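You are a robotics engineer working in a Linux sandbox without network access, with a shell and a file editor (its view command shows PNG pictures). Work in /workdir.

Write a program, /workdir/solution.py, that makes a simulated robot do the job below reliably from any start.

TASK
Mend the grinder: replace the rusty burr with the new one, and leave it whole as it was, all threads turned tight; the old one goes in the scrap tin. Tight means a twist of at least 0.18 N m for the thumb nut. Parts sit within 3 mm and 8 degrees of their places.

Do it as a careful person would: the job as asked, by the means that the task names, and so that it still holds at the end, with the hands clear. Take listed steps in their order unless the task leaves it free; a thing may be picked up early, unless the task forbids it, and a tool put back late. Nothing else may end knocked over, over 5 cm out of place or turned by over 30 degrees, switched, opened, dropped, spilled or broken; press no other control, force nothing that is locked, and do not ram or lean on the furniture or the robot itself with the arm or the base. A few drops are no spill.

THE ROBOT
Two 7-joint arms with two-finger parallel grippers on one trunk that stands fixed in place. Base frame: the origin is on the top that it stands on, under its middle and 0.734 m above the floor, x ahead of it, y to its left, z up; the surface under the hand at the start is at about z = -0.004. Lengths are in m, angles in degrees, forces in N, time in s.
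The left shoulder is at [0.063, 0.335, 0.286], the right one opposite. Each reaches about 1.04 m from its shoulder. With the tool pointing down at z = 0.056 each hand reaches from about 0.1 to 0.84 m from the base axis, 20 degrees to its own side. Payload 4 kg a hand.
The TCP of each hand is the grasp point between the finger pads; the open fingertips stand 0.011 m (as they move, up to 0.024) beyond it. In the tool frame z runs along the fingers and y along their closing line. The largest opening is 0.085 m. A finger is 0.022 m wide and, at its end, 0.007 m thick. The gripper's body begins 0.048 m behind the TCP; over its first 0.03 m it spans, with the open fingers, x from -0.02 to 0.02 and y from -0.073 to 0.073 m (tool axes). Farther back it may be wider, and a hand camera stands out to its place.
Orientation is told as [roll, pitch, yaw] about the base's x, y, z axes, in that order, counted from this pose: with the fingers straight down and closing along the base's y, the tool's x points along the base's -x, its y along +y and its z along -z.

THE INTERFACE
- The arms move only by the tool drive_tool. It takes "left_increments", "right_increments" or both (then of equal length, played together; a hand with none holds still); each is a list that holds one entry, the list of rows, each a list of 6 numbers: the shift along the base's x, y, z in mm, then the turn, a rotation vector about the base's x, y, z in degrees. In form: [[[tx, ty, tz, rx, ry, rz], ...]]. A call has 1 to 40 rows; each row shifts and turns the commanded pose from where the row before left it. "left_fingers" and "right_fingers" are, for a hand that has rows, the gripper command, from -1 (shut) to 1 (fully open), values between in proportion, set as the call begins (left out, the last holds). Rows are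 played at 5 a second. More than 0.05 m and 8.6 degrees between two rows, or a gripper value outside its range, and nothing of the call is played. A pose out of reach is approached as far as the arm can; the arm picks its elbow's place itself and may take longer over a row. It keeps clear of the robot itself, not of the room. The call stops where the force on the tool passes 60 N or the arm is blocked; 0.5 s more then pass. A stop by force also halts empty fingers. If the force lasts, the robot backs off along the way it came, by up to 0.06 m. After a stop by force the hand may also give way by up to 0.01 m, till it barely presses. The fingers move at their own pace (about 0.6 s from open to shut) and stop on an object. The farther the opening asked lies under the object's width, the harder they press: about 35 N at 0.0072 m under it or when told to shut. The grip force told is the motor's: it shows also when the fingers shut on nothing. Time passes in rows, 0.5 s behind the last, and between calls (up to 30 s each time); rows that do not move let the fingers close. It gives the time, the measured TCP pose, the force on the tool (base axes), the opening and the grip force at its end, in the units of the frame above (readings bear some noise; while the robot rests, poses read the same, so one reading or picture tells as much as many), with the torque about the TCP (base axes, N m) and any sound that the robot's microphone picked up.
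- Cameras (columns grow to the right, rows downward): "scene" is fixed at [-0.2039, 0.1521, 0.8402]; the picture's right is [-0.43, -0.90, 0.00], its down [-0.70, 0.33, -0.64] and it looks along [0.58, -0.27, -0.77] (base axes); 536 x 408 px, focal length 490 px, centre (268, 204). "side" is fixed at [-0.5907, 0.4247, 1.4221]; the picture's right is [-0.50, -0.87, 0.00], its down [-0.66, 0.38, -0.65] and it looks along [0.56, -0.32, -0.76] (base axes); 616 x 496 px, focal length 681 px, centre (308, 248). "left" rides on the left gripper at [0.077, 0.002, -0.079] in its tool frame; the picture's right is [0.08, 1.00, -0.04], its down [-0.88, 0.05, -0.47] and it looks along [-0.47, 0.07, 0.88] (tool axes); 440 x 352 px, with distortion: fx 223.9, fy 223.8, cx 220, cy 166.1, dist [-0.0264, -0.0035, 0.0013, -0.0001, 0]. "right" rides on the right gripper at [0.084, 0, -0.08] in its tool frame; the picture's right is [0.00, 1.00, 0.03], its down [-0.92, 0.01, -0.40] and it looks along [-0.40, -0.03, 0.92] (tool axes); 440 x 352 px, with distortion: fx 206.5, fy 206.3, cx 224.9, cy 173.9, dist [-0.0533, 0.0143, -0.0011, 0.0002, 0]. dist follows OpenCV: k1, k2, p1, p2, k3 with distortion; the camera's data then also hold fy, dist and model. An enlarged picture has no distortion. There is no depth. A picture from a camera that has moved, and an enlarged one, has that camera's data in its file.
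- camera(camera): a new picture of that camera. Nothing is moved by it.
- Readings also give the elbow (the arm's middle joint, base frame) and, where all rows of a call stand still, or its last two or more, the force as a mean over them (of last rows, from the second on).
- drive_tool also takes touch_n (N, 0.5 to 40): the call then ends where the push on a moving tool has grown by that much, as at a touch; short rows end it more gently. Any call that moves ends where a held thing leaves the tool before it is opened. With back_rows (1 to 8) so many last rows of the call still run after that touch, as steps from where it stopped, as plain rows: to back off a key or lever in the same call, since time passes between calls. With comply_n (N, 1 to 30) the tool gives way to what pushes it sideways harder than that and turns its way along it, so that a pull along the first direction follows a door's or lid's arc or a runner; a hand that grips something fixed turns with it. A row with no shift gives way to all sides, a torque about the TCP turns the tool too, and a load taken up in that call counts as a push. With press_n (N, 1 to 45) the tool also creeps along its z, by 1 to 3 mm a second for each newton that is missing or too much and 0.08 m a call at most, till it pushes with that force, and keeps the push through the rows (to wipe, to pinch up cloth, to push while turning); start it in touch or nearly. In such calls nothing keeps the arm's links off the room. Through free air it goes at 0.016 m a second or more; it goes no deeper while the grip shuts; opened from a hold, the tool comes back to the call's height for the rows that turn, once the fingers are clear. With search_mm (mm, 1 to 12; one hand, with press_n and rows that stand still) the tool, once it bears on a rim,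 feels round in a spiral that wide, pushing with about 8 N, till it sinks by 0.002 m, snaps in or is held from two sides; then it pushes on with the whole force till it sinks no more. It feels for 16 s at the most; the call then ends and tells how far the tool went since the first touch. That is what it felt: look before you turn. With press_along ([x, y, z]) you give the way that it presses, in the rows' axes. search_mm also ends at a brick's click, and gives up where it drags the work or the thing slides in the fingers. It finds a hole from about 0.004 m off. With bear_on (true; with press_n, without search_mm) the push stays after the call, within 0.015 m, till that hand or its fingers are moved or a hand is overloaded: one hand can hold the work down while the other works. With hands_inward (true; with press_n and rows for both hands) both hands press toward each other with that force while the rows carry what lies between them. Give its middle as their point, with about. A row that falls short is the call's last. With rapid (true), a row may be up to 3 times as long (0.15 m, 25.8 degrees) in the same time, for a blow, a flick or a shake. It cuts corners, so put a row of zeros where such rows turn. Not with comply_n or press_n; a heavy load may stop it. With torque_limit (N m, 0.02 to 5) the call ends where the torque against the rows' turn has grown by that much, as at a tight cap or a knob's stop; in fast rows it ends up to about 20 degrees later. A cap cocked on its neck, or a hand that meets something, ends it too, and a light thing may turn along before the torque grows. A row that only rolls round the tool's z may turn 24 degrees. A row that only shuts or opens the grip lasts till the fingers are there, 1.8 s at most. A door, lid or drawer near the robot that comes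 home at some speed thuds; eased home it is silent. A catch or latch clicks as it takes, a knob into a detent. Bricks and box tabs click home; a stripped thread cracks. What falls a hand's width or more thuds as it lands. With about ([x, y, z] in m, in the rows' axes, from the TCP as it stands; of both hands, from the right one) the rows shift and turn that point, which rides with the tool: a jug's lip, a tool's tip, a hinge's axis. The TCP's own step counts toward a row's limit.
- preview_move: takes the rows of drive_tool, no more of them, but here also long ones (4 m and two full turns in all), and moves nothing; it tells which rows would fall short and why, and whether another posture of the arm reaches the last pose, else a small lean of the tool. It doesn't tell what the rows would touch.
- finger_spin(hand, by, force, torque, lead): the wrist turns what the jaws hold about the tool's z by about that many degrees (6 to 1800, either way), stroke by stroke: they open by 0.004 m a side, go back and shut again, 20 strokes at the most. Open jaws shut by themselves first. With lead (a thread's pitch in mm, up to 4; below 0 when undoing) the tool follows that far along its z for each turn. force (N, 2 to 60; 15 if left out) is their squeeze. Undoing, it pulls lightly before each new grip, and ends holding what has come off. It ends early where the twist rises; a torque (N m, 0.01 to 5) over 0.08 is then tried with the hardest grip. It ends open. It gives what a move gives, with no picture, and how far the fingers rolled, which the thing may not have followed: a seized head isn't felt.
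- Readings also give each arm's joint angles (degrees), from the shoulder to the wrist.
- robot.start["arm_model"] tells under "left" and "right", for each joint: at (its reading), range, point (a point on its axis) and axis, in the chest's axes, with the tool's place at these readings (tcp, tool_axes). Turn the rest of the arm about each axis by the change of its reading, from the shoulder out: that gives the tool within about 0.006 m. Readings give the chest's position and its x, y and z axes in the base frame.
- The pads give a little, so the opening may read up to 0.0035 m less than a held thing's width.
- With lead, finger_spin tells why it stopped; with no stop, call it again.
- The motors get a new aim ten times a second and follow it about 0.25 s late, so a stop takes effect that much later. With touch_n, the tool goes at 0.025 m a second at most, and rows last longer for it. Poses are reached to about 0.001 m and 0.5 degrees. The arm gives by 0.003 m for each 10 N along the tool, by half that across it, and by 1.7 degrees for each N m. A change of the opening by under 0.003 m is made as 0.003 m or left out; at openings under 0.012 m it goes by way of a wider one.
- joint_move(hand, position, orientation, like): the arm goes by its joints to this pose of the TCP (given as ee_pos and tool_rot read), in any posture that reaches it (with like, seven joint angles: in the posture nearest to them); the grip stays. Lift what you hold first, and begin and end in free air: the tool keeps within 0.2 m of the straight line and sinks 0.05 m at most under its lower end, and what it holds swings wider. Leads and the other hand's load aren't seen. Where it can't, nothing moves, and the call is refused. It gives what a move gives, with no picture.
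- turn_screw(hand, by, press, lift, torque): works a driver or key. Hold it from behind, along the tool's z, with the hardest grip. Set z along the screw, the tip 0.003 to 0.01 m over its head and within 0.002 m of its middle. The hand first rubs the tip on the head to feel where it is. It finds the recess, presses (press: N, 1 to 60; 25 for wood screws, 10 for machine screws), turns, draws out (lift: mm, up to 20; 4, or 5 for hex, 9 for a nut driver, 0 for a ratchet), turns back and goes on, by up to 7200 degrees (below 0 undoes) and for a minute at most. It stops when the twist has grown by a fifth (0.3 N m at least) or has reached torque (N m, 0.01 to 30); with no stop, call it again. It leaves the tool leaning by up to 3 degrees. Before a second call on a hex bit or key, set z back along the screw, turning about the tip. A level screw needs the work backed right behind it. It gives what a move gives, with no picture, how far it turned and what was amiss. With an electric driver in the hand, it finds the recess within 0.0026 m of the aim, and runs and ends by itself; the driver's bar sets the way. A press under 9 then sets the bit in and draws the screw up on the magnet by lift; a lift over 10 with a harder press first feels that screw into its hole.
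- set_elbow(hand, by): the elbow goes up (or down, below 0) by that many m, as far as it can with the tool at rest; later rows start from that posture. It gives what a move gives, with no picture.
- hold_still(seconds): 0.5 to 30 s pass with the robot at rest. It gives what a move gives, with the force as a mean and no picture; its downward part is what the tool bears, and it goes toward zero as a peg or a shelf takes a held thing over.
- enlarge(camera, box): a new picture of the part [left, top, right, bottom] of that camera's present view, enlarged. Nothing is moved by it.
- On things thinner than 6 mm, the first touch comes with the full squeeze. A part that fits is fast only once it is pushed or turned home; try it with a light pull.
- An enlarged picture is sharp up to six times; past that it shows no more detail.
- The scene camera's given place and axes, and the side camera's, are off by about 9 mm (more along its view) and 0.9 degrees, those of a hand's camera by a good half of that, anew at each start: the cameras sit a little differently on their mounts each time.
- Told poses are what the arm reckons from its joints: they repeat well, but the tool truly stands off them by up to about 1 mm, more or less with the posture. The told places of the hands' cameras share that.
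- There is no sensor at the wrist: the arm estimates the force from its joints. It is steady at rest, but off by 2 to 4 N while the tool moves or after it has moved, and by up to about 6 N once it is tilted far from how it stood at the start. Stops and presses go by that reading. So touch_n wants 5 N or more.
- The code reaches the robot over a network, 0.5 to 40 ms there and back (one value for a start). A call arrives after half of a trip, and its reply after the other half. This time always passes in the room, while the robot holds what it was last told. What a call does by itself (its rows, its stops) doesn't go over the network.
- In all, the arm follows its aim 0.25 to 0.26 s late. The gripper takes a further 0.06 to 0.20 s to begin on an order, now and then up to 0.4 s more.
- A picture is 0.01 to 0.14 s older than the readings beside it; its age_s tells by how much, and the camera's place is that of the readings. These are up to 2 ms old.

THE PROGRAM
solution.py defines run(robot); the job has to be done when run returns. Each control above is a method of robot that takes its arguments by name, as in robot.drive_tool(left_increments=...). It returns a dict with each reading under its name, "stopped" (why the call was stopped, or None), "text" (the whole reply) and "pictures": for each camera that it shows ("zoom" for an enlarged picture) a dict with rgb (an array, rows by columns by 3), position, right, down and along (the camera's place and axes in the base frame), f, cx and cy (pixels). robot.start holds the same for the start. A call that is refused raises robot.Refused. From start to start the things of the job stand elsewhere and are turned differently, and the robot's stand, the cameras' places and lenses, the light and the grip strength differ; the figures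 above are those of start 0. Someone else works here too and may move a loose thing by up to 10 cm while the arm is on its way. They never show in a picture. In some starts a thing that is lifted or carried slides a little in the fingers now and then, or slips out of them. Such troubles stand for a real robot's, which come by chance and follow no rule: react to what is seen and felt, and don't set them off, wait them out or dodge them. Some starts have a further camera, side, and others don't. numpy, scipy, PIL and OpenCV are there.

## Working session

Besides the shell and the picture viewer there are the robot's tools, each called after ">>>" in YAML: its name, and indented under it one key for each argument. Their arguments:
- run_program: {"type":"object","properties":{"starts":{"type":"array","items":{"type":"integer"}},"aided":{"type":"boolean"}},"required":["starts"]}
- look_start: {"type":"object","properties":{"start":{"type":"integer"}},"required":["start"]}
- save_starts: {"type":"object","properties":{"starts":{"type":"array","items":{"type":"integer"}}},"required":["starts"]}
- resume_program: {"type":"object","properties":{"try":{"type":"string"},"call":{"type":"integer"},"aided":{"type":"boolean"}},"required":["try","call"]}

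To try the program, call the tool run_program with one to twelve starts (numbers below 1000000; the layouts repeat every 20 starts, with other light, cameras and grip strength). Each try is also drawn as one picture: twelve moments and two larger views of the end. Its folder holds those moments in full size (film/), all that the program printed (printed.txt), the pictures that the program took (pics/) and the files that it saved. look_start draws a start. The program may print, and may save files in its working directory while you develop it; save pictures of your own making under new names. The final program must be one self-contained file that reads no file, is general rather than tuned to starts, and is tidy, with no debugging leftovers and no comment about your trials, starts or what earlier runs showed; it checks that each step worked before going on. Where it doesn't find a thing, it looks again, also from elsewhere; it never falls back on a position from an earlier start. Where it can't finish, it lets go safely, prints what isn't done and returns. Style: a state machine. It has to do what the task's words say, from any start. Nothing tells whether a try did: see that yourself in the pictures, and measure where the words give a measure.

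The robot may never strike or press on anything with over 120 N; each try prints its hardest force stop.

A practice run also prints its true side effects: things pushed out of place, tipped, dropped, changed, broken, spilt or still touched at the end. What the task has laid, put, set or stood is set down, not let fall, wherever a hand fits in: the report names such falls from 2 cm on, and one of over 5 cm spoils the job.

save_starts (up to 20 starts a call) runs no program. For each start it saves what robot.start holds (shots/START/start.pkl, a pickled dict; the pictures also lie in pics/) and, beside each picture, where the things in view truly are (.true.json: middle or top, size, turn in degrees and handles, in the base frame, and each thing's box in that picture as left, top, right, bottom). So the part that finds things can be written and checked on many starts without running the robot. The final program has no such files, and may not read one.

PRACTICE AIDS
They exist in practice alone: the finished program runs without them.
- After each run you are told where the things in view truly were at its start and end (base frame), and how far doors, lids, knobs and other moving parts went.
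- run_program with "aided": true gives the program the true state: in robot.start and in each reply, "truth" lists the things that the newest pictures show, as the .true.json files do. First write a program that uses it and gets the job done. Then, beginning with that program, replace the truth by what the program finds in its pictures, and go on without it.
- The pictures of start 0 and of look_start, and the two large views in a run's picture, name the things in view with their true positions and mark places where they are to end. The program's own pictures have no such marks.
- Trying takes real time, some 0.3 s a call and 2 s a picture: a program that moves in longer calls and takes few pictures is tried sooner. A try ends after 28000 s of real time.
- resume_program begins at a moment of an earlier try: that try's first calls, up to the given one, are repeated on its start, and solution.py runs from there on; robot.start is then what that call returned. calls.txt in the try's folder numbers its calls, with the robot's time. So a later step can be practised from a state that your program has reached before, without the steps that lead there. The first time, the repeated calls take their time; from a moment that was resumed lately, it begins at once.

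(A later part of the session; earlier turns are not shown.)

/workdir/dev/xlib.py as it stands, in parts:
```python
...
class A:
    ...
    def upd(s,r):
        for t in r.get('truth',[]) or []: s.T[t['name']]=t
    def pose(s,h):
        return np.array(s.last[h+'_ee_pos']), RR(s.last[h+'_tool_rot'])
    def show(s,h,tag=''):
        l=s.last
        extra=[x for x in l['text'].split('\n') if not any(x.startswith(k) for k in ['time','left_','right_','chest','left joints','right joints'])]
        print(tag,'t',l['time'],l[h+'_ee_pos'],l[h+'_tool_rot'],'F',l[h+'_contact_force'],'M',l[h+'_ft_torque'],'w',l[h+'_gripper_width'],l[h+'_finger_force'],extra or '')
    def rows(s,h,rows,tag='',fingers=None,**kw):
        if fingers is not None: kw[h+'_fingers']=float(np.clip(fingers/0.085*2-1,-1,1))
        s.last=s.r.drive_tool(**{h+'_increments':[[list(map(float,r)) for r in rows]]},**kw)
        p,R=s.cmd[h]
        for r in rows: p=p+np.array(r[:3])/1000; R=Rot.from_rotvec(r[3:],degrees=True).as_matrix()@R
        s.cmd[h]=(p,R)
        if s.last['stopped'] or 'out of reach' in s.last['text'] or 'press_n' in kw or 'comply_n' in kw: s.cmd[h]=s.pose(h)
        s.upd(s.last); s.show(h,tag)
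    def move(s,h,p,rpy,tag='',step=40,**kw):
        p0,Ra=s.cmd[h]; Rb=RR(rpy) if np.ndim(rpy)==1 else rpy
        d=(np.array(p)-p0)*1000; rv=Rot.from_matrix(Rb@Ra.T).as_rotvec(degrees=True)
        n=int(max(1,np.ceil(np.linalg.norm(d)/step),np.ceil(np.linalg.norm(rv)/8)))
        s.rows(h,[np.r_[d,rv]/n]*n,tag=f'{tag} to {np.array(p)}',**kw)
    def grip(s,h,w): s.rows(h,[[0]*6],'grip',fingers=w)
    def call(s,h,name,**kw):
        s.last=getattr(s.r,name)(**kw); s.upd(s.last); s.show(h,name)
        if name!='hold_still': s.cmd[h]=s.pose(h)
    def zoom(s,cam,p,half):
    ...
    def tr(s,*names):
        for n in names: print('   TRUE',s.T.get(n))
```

View /workdir/pics/a.png

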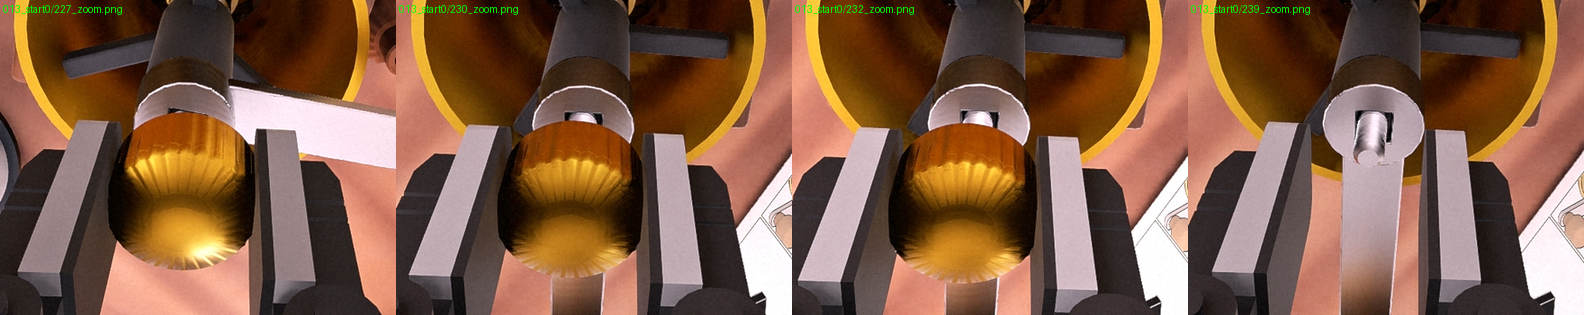

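```bash
cd /workdir && cat > solution.py <<'EOF'
import sys; sys.path.insert(0,'/workdir/dev')
from xlib import *
def run(robot):
    a=A(robot); h='left'
    g=np.array([0.2012,-0.0143,0]); Z=np.array([0,0,1.]); tz=-0.004
    def roll(deg,dz=0,step=20,**kw):
        n=int(np.ceil(abs(deg)/step)); zt=-a.cmd[h][1][:,2]
        t=time.time()
        a.rows(h,[np.r_[0,0,dz/n,zt*deg/n]]*n,f'roll {deg}',**kw); print('    ',a.last['left_joint angles'],round(time.time()-t,1))
    def still(): a.rows(h,[[0]*6]*2,'still')
    def T(): a.zoom('left',g+Z*.18,0.03); t=a.T['thumb nut']; print('   nut',t['centre'],t['yaw'],t['tilt'],'base',a.T['grinder base']['yaw'])
    a.show(h); T(); V=[0,0,-57]
    a.move(h,g+Z*0.212,V); T()
    a.move(h,g+Z*0.19,V,step=1,touch_n=5); T()
    if a.T['thumb nut']['centre'][2]>0.186: return
    roll(240); T()
    a.rows(h,[[0,0,-1.5,0,0,0]],'press')
    roll(-240); T()
    a.rows(h,[[0,0,1.5,0,0,0]]*2,'pull'); T()
    a.rows(h,[[0,0,-2.3,0,0,0]],'back')
    for k in range(11):
        a.grip(h,0.034)
        roll(240)
        a.rows(h,[[0,0,-0.62,0,0,0]],'down')
        a.grip(h,0.02)
        roll(-240,torque_limit=0.15); T()
        if a.last['stopped']: break
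    a.tr('grinder base')
    a.call(h,'hold_still',seconds=0.5); print(a.last['left_joint angles'])
EOF
```

```text
(no output)
```

>>> resume_program:
  try: "runs/011_start0"
  call: 192
  aided: true

```text
start 0: the program ran to its end; ended at 517 s after 51 calls; force stops 0; side effects: ml nut is still touched; picture: runs/014_start0/film.png
truly, at the start (base frame, m): grinder base middle [0.201, -0.014, 0.088], turned -57.0 degrees; burr middle [0.248, 0.098, 0.015], turned -84.0 degrees; brass hopper middle [0.201, -0.014, 0.118], turned -57.0 degrees; grinder crank middle [0.223, -0.048, 0.173], turned -57.0 degrees; thumb nut middle [0.201, -0.014, 0.178], turned -57.0 degrees; rusty burr middle [0.201, -0.014, 0.098], turned -57.0 degrees; scrap top [0.273, -0.336, 0.0], turned -83.0 degrees; grinder leaflet middle [0.467, -0.178, 0.129], turned -80.0 degrees; scrap tin middle [0.273, -0.336, 0.008], turned -83.0 degrees
truly, at the end (base frame, m): grinder base middle [0.201, -0.014, 0.088], turned -58.0 degrees; burr middle [0.201, -0.014, 0.098], turned -84.0 degrees; brass hopper middle [0.201, -0.014, 0.118], turned -59.0 degrees; grinder crank middle [0.223, -0.048, 0.171], turned -58.0 degrees; thumb nut middle [0.201, -0.014, 0.18], turned 27.0 degrees; rusty burr middle [0.222, -0.109, 0.015], turned -57.0 degrees; scrap top [0.273, -0.336, 0.0], turned -83.0 degrees; grinder leaflet middle [0.467, -0.178, 0.129], turned -80.0 degrees; scrap tin middle [0.273, -0.336, 0.008], turned -83.0 degrees
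-0.0138, 0.197] [-0.1, 0.4, -177.1] F [1.0, -0.2, -0.8] M [0.28, 0.18, 0.08] w 0.0345 0.0 
     [123.0, 40.0, 88.4, 111.5, -42.1, 72.4, -22.9] 2.0
down t 492.4 [0.201, -0.0141, 0.196] [-0.1, 0.4, -177.2] F [1.1, -0.1, -0.3] M [0.28, 0.09, 0.04] w 0.0345 0.0 
grip t 493.4 [0.2011, -0.0144, 0.196] [-0.1, 0.4, -177.0] F [0.3, -2.3, -0.4] M [0.17, 0.21, 0.09] w 0.0245 17.0 
roll -240 t 496.9 [0.2015, -0.0139, 0.1952] [-0.3, -0.1, -57.3] F [-2.8, -0.2, 0.1] M [0.13, 0.1, 0.07] w 0.0245 16.9 
     [16.9, 44.1, -84.2, 108.4, 46.3, 72.7, 121.4] 5.6
   nut [0.201, -0.014, 0.181] -31.0 0 base -58.0
grip t 497.8 [0.2014, -0.0139, 0.1963] [-0.2, -0.1, -56.9] F [1.2, -0.3, -0.1] M [0.31, 0.2, 0.09] w 0.0345 0.1 
roll 240 t 501.4 [0.201, -0.0141, 0.1962] [-0.2, 0.6, -177.0] F [0.6, 0.5, -1.3] M [0.2, 0.11, 0.08] w 0.0345 0.0 
     [123.1, 40.2, 88.3, 111.4, -42.0, 72.2, -23.2] 2.1
down t 502.2 [0.2013, -0.0141, 0.1959] [-0.3, 0.6, -177.2] F [1.0, 0.1, -1.2] M [0.22, 0.14, 0.15] w 0.0345 0.0 
grip t 503.3 [0.2013, -0.0141, 0.1954] [-0.2, 0.5, -177.2] F [0.7, 0.0, -0.4] M [0.09, 0.12, 0.14] w 0.0245 19.7 
roll -240 t 506.8 [0.2012, -0.0135, 0.1946] [-0.2, 0.0, -57.3] F [-4.5, -0.2, -1.0] M [0.17, 0.03, 0.06] w 0.0245 20.2 
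     [17.0, 44.4, -84.4, 108.4, 46.6, 72.9, 121.0] 6.2
   nut [0.201, -0.014, 0.18] 89.0 0 base -58.0
grip t 508.2 [0.2015, -0.0135, 0.1947] [-0.2, 0.0, -57.3] F [0.1, 0.6, -1.7] M [0.18, 0.08, 0.1] w 0.0345 0.0 
roll 240 t 511.8 [0.2012, -0.0144, 0.1952] [-0.4, 0.6, -176.7] F [-0.7, 1.0, 0.5] M [-0.06, -0.12, 0.02] w 0.0345 0.1 
     [122.8, 40.1, 87.6, 111.3, -41.7, 72.0, -24.0] 1.9
down t 512.5 [0.2013, -0.014, 0.1953] [-0.5, 0.5, -176.9] F [-0.8, 0.9, 0.5] M [-0.04, -0.13, 0.03] w 0.0345 0.0 
grip t 513.5 [0.2013, -0.0141, 0.1954] [-0.4, 0.5, -176.9] F [-0.8, 0.9, 0.4] M [-0.07, -0.15, -0.02] w 0.0245 16.8 
roll -240 t 515.5 [0.2013, -0.0143, 0.1947] [-0.6, 0.3, 122.2] F [-0.9, -0.1, -0.6] M [0.13, 0.02, 0.14] w 0.0245 19.7 ['stopped in row 4 (left hand): the torque grew by the amount asked; the commanded pose is now the measured one']
     [101.9, 19.1, 43.9, 111.1, -15.2, 55.5, 6.9] 3.2
   nut [0.201, -0.014, 0.18] 27.0 0 base -58.0
   TRUE {'name': 'grinder base', 'centre': [0.201, -0.014, 0.088], 'size': [0.127, 0.127, 0.184], 'yaw': -58.0, 'tilt': 0, 'foot_top_z': [-0.004, 0.181]}
hold_still t 516.5 [0.2013, -0.0143, 0.1947] [-0.7, 0.3, 122.3] F [-0.8, 0.5, -0.2] M [0.13, -0.03, 0.12] w 0.0245 20.6 
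[102.0, 19.2, 44.0, 111.1, -15.2, 55.6, 6.8]
```

```bash
cd /workdir && head -32 runs/014_start0/printed.txt | cut -c1-150; tail -1 runs/014_start0/calls.txt; cat > solution.py <<'EOF'
import sys; sys.path.insert(0,'/workdir/dev')
from xlib import *
def run(robot):
    a=A(robot); h='left'
    g=np.array([0.2012,-0.0143,0]); Z=np.array([0,0,1.]); tz=-0.004
    def roll(deg,dz=0,step=20,**kw):
        n=int(np.ceil(abs(deg)/step)); zt=-a.cmd[h][1][:,2]
        t=time.time()
        a.rows(h,[np.r_[0,0,dz/n,zt*deg/n]]*n,f'roll {deg}',**kw)
    def T(): a.zoom('left',g+Z*.18,0.03); t=a.T['thumb nut']; print('   nut',t['centre'],t['yaw'],t['tilt'],'base',a.T['grinder base']['yaw'],'crank',a.T['grinder crank']['tilt'],a.T['grinder crank']['yaw'])
    a.show(h); T()
    for k in range(3):
        t=time.time()
        a.call(h,'finger_spin',hand=h,by=1800,force=15,lead=1.0,torque=0.25); print(time.time()-t, a.last['left_joint angles'])
        txt=a.last['text']; st=a.last['stopped']
        T()
        if st: break
    print({k:v for k,v in a.last.items() if k not in ('text','truth') and not k.startswith(('left_','right_'))})
    a.call(h,'hold_still',seconds=0.5)
    a.grip(h,0)
    for k in range(10):
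        roll(-4); T()
EOF
```

```text
 t 434.9 [0.2023, -0.0163, 0.2055] [0.0, 0.4, -56.6] F [0.0, 2.4, 0.7] M [0.04, -0.03, -0.02] w 0.024 20.3 
   nut [0.201, -0.016, 0.19] -78.0 0 base -57.0
 to [ 0.2012 -0.0143  0.212 ] t 435.7 [0.2008, -0.0131, 0.2124] [0.2, 0.0, -57.0] F [0.0, 1.3, -1.7] M [0.06, 0.08, 0.02] w 0.024 20.1 
   nut [0.2, -0.013, 0.196] -78.0 1 base -57.0
 to [ 0.2012 -0.0143  0.19  ] t 439.2 [0.2021, -0.0149, 0.1996] [0.2, -0.1, -56.9] F [2.4, -0.8, 0.3] M [-0.05, -0.16, 0.2] w 0.024 20.0 ["stopped in 
   nut [0.201, -0.014, 0.184] -77.0 0 base -57.0
roll 240 t 442.7 [0.2006, -0.0145, 0.2003] [-0.1, 0.3, -177.0] F [2.0, 1.1, -0.5] M [0.04, 0.0, -0.02] w 0.0245 18.8 
     [123.2, 40.3, 89.2, 111.0, -42.2, 73.3, -22.9] 6.9
   nut [0.201, -0.014, 0.185] 90.0 1 base -57.0
press t 443.5 [0.2007, -0.0142, 0.1985] [-0.1, 0.2, -177.2] F [0.5, 0.7, 1.3] M [-0.03, -0.06, 0.07] w 0.0245 19.2 
roll -240 t 447.2 [0.2017, -0.0141, 0.1975] [-0.3, 0.0, -57.1] F [-1.5, -1.0, -3.6] M [0.14, -0.05, 0.09] w 0.0245 19.2 
     [16.9, 43.6, -83.9, 108.0, 45.7, 72.7, 121.8] 8.1
   nut [0.201, -0.014, 0.183] -150.0 0 base -57.0
pull t 448.1 [0.2017, -0.0141, 0.1975] [-0.3, 0.0, -57.1] F [-0.8, -2.0, -10.3] M [0.09, -0.04, 0.1] w 0.0245 19.0 
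   nut [0.201, -0.014, 0.183] -150.0 0 base -57.0
back t 448.9 [0.2016, -0.0141, 0.1975] [-0.3, -0.1, -57.0] F [1.0, -1.6, -5.9] M [0.1, 0.02, 0.1] w 0.0245 18.9 
grip t 450.3 [0.2017, -0.0141, 0.1975] [-0.3, 0.0, -57.0] F [-0.1, 0.9, 0.3] M [0.14, 0.0, 0.09] w 0.0345 0.1 
roll 240 t 453.8 [0.2006, -0.0143, 0.1983] [-0.2, 0.5, -176.9] F [0.8, 0.9, 0.1] M [0.14, 0.04, -0.02] w 0.0345 0.0 
     [123.1, 40.0, 88.5, 111.1, -41.9, 72.7, -23.6] 2.3
down t 454.5 [0.2011, -0.014, 0.1982] [-0.3, 0.4, -177.1] F [0.6, 1.2, 0.3] M [0.03, 0.03, 0.02] w 0.0345 0.0 
grip t 455.6 [0.2015, -0.0143, 0.1982] [-0.2, 0.3, -177.2] F [-0.6, -1.3, 0.1] M [0.07, 0.06, 0.0] w 0.0245 16.7 
roll -240 t 460.5 [0.2013, -0.0138, 0.1971] [-0.2, -0.2, -57.2] F [-2.3, 2.1, -0.7] M [0.02, 0.03, 0.03] w 0.0245 20.7 
     [16.9, 43.6, -84.0, 108.2, 45.9, 72.6, 121.6] 9.1
   nut [0.201, -0.014, 0.182] -30.0 0 base -57.0
grip t 461.5 [0.2016, -0.0139, 0.1982] [-0.2, -0.2, -57.2] F [-0.7, 2.2, -1.3] M [-0.02, -0.07, 0.03] w 0.0345 0.0 
roll 240 t 465.1 [0.2011, -0.014, 0.1979] [-0.2, 0.5, -176.9] F [0.0, 0.0, -0.1] M [0.21, 0.04, -0.09] w 0.0345 0.0 
     [123.1, 40.1, 88.5, 111.2, -41.9, 72.7, -23.3] 2.5
down t 465.9 [0.2014, -0.0138, 0.1978] [-0.3, 0.4, -177.1] F [-0.2, 0.0, -0.1] M [0.21, 0.02, -0.08] w 0.0345 0.1 
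grip t 466.8 [0.2013, -0.0143, 0.1981] [-0.2, 0.4, -177.1] F [0.2, 0.4, 0.1] M [-0.06, 0.01, 0.01] w 0.0245 20.4 
roll -240 t 472.6 [0.2014, -0.0139, 0.1968] [0.0, -0.1, -56.8] F [1.7, 1.0, -0.5] M [0.03, 0.21, -0.01] w 0.0245 20.3 
     [17.1, 43.4, -83.7, 108.2, 45.8, 72.6, 121.2] 11.4
   nut [0.201, -0.014, 0.182] 90.0 0 base -57.0
243 516.5 s hold_still
```

>>> resume_program:
  try: "runs/014_start0"
  call: 243
  aided: true

```text
start 0: the program ran to its end; ended at 595 s after 26 calls; force stops 0; side effects: ml nut is still touched; picture: runs/015_start0/film.png
truly, at the start (base frame, m): grinder base middle [0.201, -0.014, 0.088], turned -57.0 degrees; burr middle [0.248, 0.098, 0.015], turned -84.0 degrees; brass hopper middle [0.201, -0.014, 0.118], turned -57.0 degrees; grinder crank middle [0.223, -0.048, 0.173], turned -57.0 degrees; thumb nut middle [0.201, -0.014, 0.178], turned -57.0 degrees; rusty burr middle [0.201, -0.014, 0.098], turned -57.0 degrees; scrap top [0.273, -0.336, 0.0], turned -83.0 degrees; grinder leaflet middle [0.467, -0.178, 0.129], turned -80.0 degrees; scrap tin middle [0.273, -0.336, 0.008], turned -83.0 degrees
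truly, at the end (base frame, m): grinder base middle [0.201, -0.014, 0.088], turned -58.0 degrees; burr middle [0.201, -0.014, 0.098], turned -84.0 degrees; brass hopper middle [0.201, -0.014, 0.118], turned -59.0 degrees; grinder crank middle [0.221, -0.048, 0.173], turned -59.0 degrees; thumb nut middle [0.201, -0.014, 0.178], turned -47.0 degrees; rusty burr middle [0.222, -0.109, 0.015], turned -57.0 degrees; scrap top [0.273, -0.336, 0.0], turned -83.0 degrees; grinder leaflet middle [0.467, -0.178, 0.129], turned -80.0 degrees; scrap tin middle [0.273, -0.336, 0.008], turned -83.0 degrees
0 ['fingers rolled: 748.0', 'strokes: 7', 'stopped: the twist at the wrist rose to the torque asked for']
104.67099857330322 [64.4, 16.7, -4.2, 109.9, 1.9, 53.4, -19.0]
   nut [0.201, -0.014, 0.178] -36.0 0 base -58.0 crank 0 -58.0
{'stopped': 'the twist at the wrist rose to the torque asked for', 'time': 585.1, 'chest position': [0.0001, -0.0001, 0.2858], 'chest axes': [[1.0, 0.0, 0.0], [0.0, 1.0, 0.0], [0.0, 0.0, 1.0]], 'fingers rolled': 748.0, 'strokes': 7, 'pictures': {}}
hold_still t 586.2 [0.2016, -0.0143, 0.1923] [-0.3, 0.1, 129.5] F [0.5, 1.5, -0.9] M [0.11, -0.01, 0.13] w 0.0365 0.1 
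grip t 587.3 [0.2016, -0.0143, 0.1924] [-0.3, 0.1, 129.5] F [0.8, 1.8, -1.0] M [0.07, 0.05, 0.14] w 0.0235 34.8 
roll -4 t 588.1 [0.2016, -0.0143, 0.1924] [-0.2, 0.1, 126.1] F [1.5, 1.3, -0.9] M [-0.03, 0.36, 0.3] w 0.0235 35.3 
   nut [0.201, -0.014, 0.178] -37.0 0 base -58.0 crank 0 -58.0
roll -4 t 588.8 [0.2016, -0.0144, 0.1923] [-0.2, 0.2, 122.2] F [0.6, 0.8, -0.4] M [-0.12, 0.17, 0.29] w 0.024 34.4 
   nut [0.201, -0.014, 0.178] -40.0 0 base -58.0 crank 0 -58.0
roll -4 t 589.6 [0.2016, -0.0145, 0.1923] [-0.2, 0.2, 118.3] F [0.5, 0.7, -0.3] M [0.13, 0.34, 0.42] w 0.024 35.0 
   nut [0.201, -0.014, 0.178] -43.0 0 base -58.0 crank 0 -58.0
roll -4 t 590.4 [0.2015, -0.0146, 0.1923] [-0.3, 0.0, 114.2] F [0.7, 0.3, -0.3] M [0.13, 0.17, 0.45] w 0.024 35.0 
   nut [0.201, -0.014, 0.178] -46.0 0 base -58.0 crank 0 -59.0
roll -4 t 591.1 [0.2015, -0.0146, 0.1923] [-0.2, 0.0, 110.0] F [1.4, 1.1, -0.8] M [0.02, 0.13, 0.22] w 0.0245 34.7 
   nut [0.201, -0.014, 0.178] -46.0 0 base -58.0 crank 0 -59.0
roll -4 t 591.9 [0.2015, -0.0146, 0.1923] [-0.2, 0.1, 106.1] F [1.0, 0.6, -0.3] M [0.01, 0.15, 0.26] w 0.0245 35.1 
   nut [0.201, -0.014, 0.178] -47.0 0 base -58.0 crank 0 -59.0
roll -4 t 592.6 [0.2014, -0.0146, 0.1922] [-0.2, 0.1, 102.0] F [1.4, 0.5, -0.8] M [0.14, 0.36, 0.12] w 0.0245 35.0 
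   nut [0.201, -0.014, 0.178] -47.0 0 base -58.0 crank 0 -59.0
roll -4 t 593.4 [0.2013, -0.0146, 0.1922] [-0.3, -0.3, 97.9] F [0.6, 0.9, 0.2] M [0.03, 0.36, 0.32] w 0.0245 35.0 
   nut [0.201, -0.014, 0.178] -47.0 0 base -58.0 crank 0 -59.0
roll -4 t 594.2 [0.2013, -0.0148, 0.1922] [-0.2, -0.2, 93.8] F [0.6, 1.8, 0.4] M [-0.1, 0.09, 0.16] w 0.024 34.5 
   nut [0.201, -0.014, 0.178] -47.0 0 base -58.0 crank 0 -59.0
roll -4 t 595.0 [0.2013, -0.0147, 0.1922] [-0.2, -0.1, 89.8] F [-0.7, -0.5, -0.2] M [-0.15, 0.14, 0.3] w 0.0235 34.6 
   nut [0.201, -0.014, 0.178] -47.0 0 base -58.0 crank 0 -59.0
```

```bash
cd /workdir && cat > tools/geo0.py <<'EOF'
import pickle,numpy as np,cv2,json
def load(i): return pickle.load(open(f'/workdir/shots/{i}/start.pkl','rb'))
def truth(i):
    T={}
    for c in ['scene','side','left','right']:
        for t in json.load(open(f'/workdir/shots/{i}/pics/000_{c}.true.json'))['things']: T[t['name']]=t
    return T
def proj(c,P):
    d=np.atleast_2d(P)-c['position']; z=d@c['along']
    return np.c_[c['cx']+c['f']*(d@c['right'])/z,c['cy']+c['f']*(d@c['down'])/z]
def draw(im,c,P,col,k=2):
    cv2.polylines(im,[np.int32(proj(c,P)*k)],False,col,1,cv2.LINE_AA)
a=np.linspace(0,2*np.pi,40)
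def circ(x,y,z,r): return np.c_[x+r*np.cos(a),y+r*np.sin(a),z+0*a]
ims=[]
for i,cam in [(17,'scene'),(9,'scene'),(16,'scene'),(18,'scene'),(0,'side'),(10,'scene')]:
    d=load(i); c=d['pictures'][cam]; k=1.25; im=cv2.resize(c['rgb'],None,fx=k,fy=k); T=truth(i)
    for z in (0,0.1): draw(im,c,circ(0,0,z,0.05),(0,255,0),k)
    for z in (0.2,0.4,0.6,0.8): draw(im,c,circ(0,0,z,0.02),(0,255,0),k)
    L=T['grinder leaflet']; y=np.radians(L['yaw']); R=np.array([[np.cos(y),-np.sin(y),0],[np.sin(y),np.cos(y),0],[0,0,1]]); o=np.array([*L['centre'][:2],L['foot_top_z'][0]])
    P=np.array([[-.21,-.0965,0],[.21,-.0965,0],[.21,.0965,0.265],[-.21,.0965,.265],[-.21,-.0965,0],[-.21,.0965,0],[.21,.0965,0]])
    draw(im,c,P@R.T+o,(255,0,255),k)
    ims.append(im[:510,:670])
cv2.imwrite('/workdir/pics/a.png',np.vstack([np.hstack(ims[:3]),np.hstack(ims[3:])])[...,::-1])
EOF
python3 tools/geo0.py
```

```text
(no output)
```

View /workdir/pics/a.png

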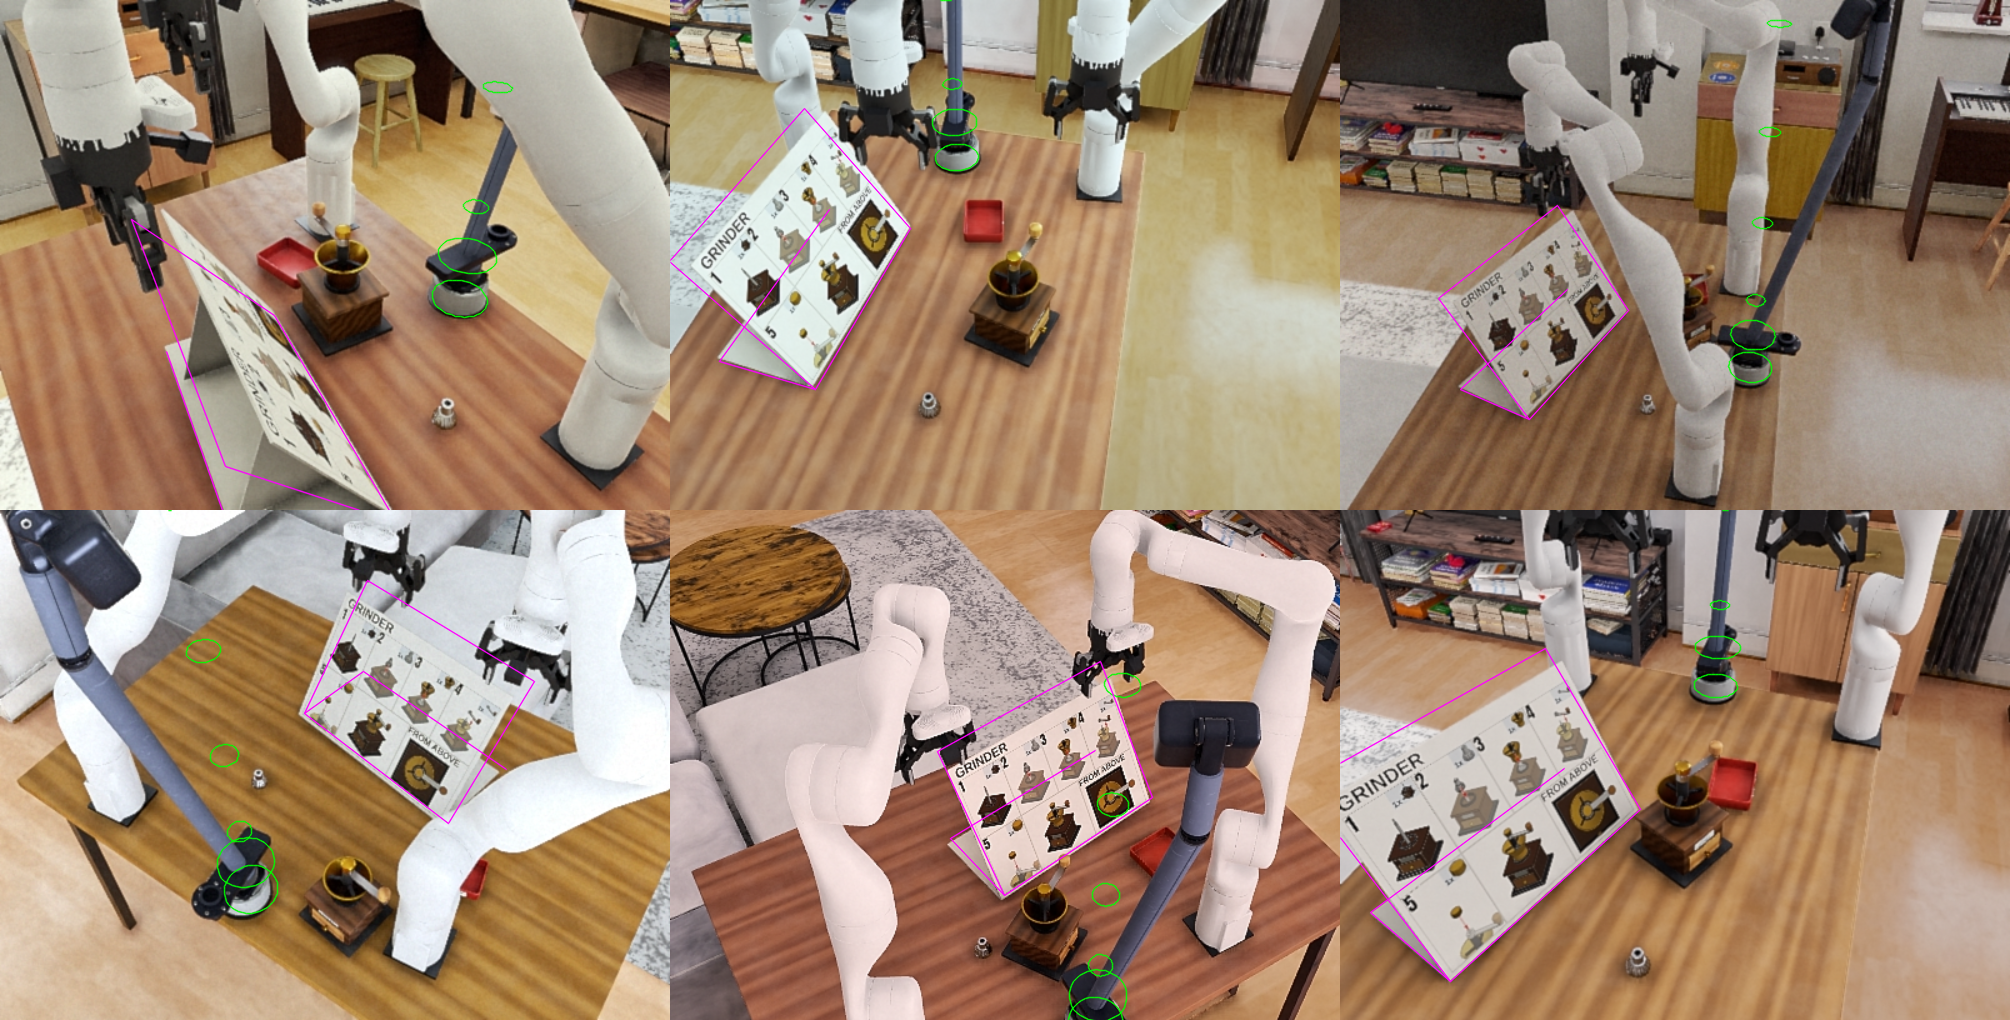

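```bash
cd /workdir && cat > solution.py <<'EOF'
import sys; sys.path.insert(0,'/workdir/dev')
from xlib import *
import pickle
SH={'left':np.array([0.06,0.33]),'right':np.array([0.06,-0.33])}
def az(h,p): d=np.array(p[:2])-SH[h]; return np.degrees(np.arctan2(d[1],d[0]))
def wrap(x): return (x+180)%360-180
def run(robot):
    a=A(robot); Z=np.array([0,0,1.]); out=[]; t0=time.time()
    def keep(tag,h,r): a.upd(r); out.append(dict(tag=tag,hand=h,pic=r['pictures']['zoom'],pose=a.pose(h),width=a.last[h+'_gripper_width'],q=a.last[h+'_joint angles']))
    def go(h,p,rpy,**kw):
        a.move(h,p,rpy,**kw); a.rows(h,[[0]*6]); print('      q',a.last[h+'_joint angles'])
    for h,sg in (('left',1),('right',-1)):
        p=a.pose(h)[0]; a.move(h,[p[0],p[1],0.43],[0,0,0])
        p=np.array([0.2,sg*0.6,0.43]); A_=az(h,p)
        a.call(h,'joint_move',hand=h,position=list(p),orientation=[0,0,float(wrap(A_+180))],like=[float(-A_),0,0,87,0,93,0]); print(a.last[h+'_joint angles'])
    for h,sg in (('left',1),('right',-1)):
        for p,yaw,pitch in (([0.45,0.22,0.43],0,28),([0.42,0.2,0.42],0,0),([0.2,0.17,0.42],-20,0)):
            p=np.array(p)*[1,sg,1]
            go(h,p,[0,pitch,180+sg*yaw])
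            for box in ([0,0,250,200],[190,0,440,200]): keep('survey',h,robot.enlarge(camera=h,box=box))
        go(h,[0.36,sg*0.35,0.43],[0,0,180])
        p=np.array([0.2,sg*0.6,0.43]); go(h,p,[0,0,az(h,p)+180])
    r=robot.enlarge(camera='scene',box=[0,0,536,408]); keep('scene','left',r)
    g=np.array(a.T['brass hopper']['centre'])+Z*0.015
    h=min(SH,key=lambda k:abs(np.linalg.norm(g[:2]-SH[k])-0.48)); sg=1 if h=='left' else -1
    go(h,[0.36,sg*0.35,0.43],[0,0,180])
    y0=az(h,g)+180
    go(h,g+Z*0.22,[0,0,y0]); keep('cal',h,a.zoom(h,g,0.1))
    for dy,pitch,dz in ((0,0,0.16),(-90,0,0.16),(-90,0,0.1),(0,0,0.1),(0,28,0.12),(0,0,0.1),(90,0,0.1),(90,0,0.16),(0,0,0.16)):
        go(h,g+Z*dz,[0,pitch,y0+dy]); keep('cal',h,a.zoom(h,g,0.055))
    go(h,g+Z*0.2,[0,0,y0])
    pickle.dump(dict(views=out,truth=a.T),open('data.pkl','wb'))
    print('real',time.time()-t0)
EOF
```

```text
(no output)
```

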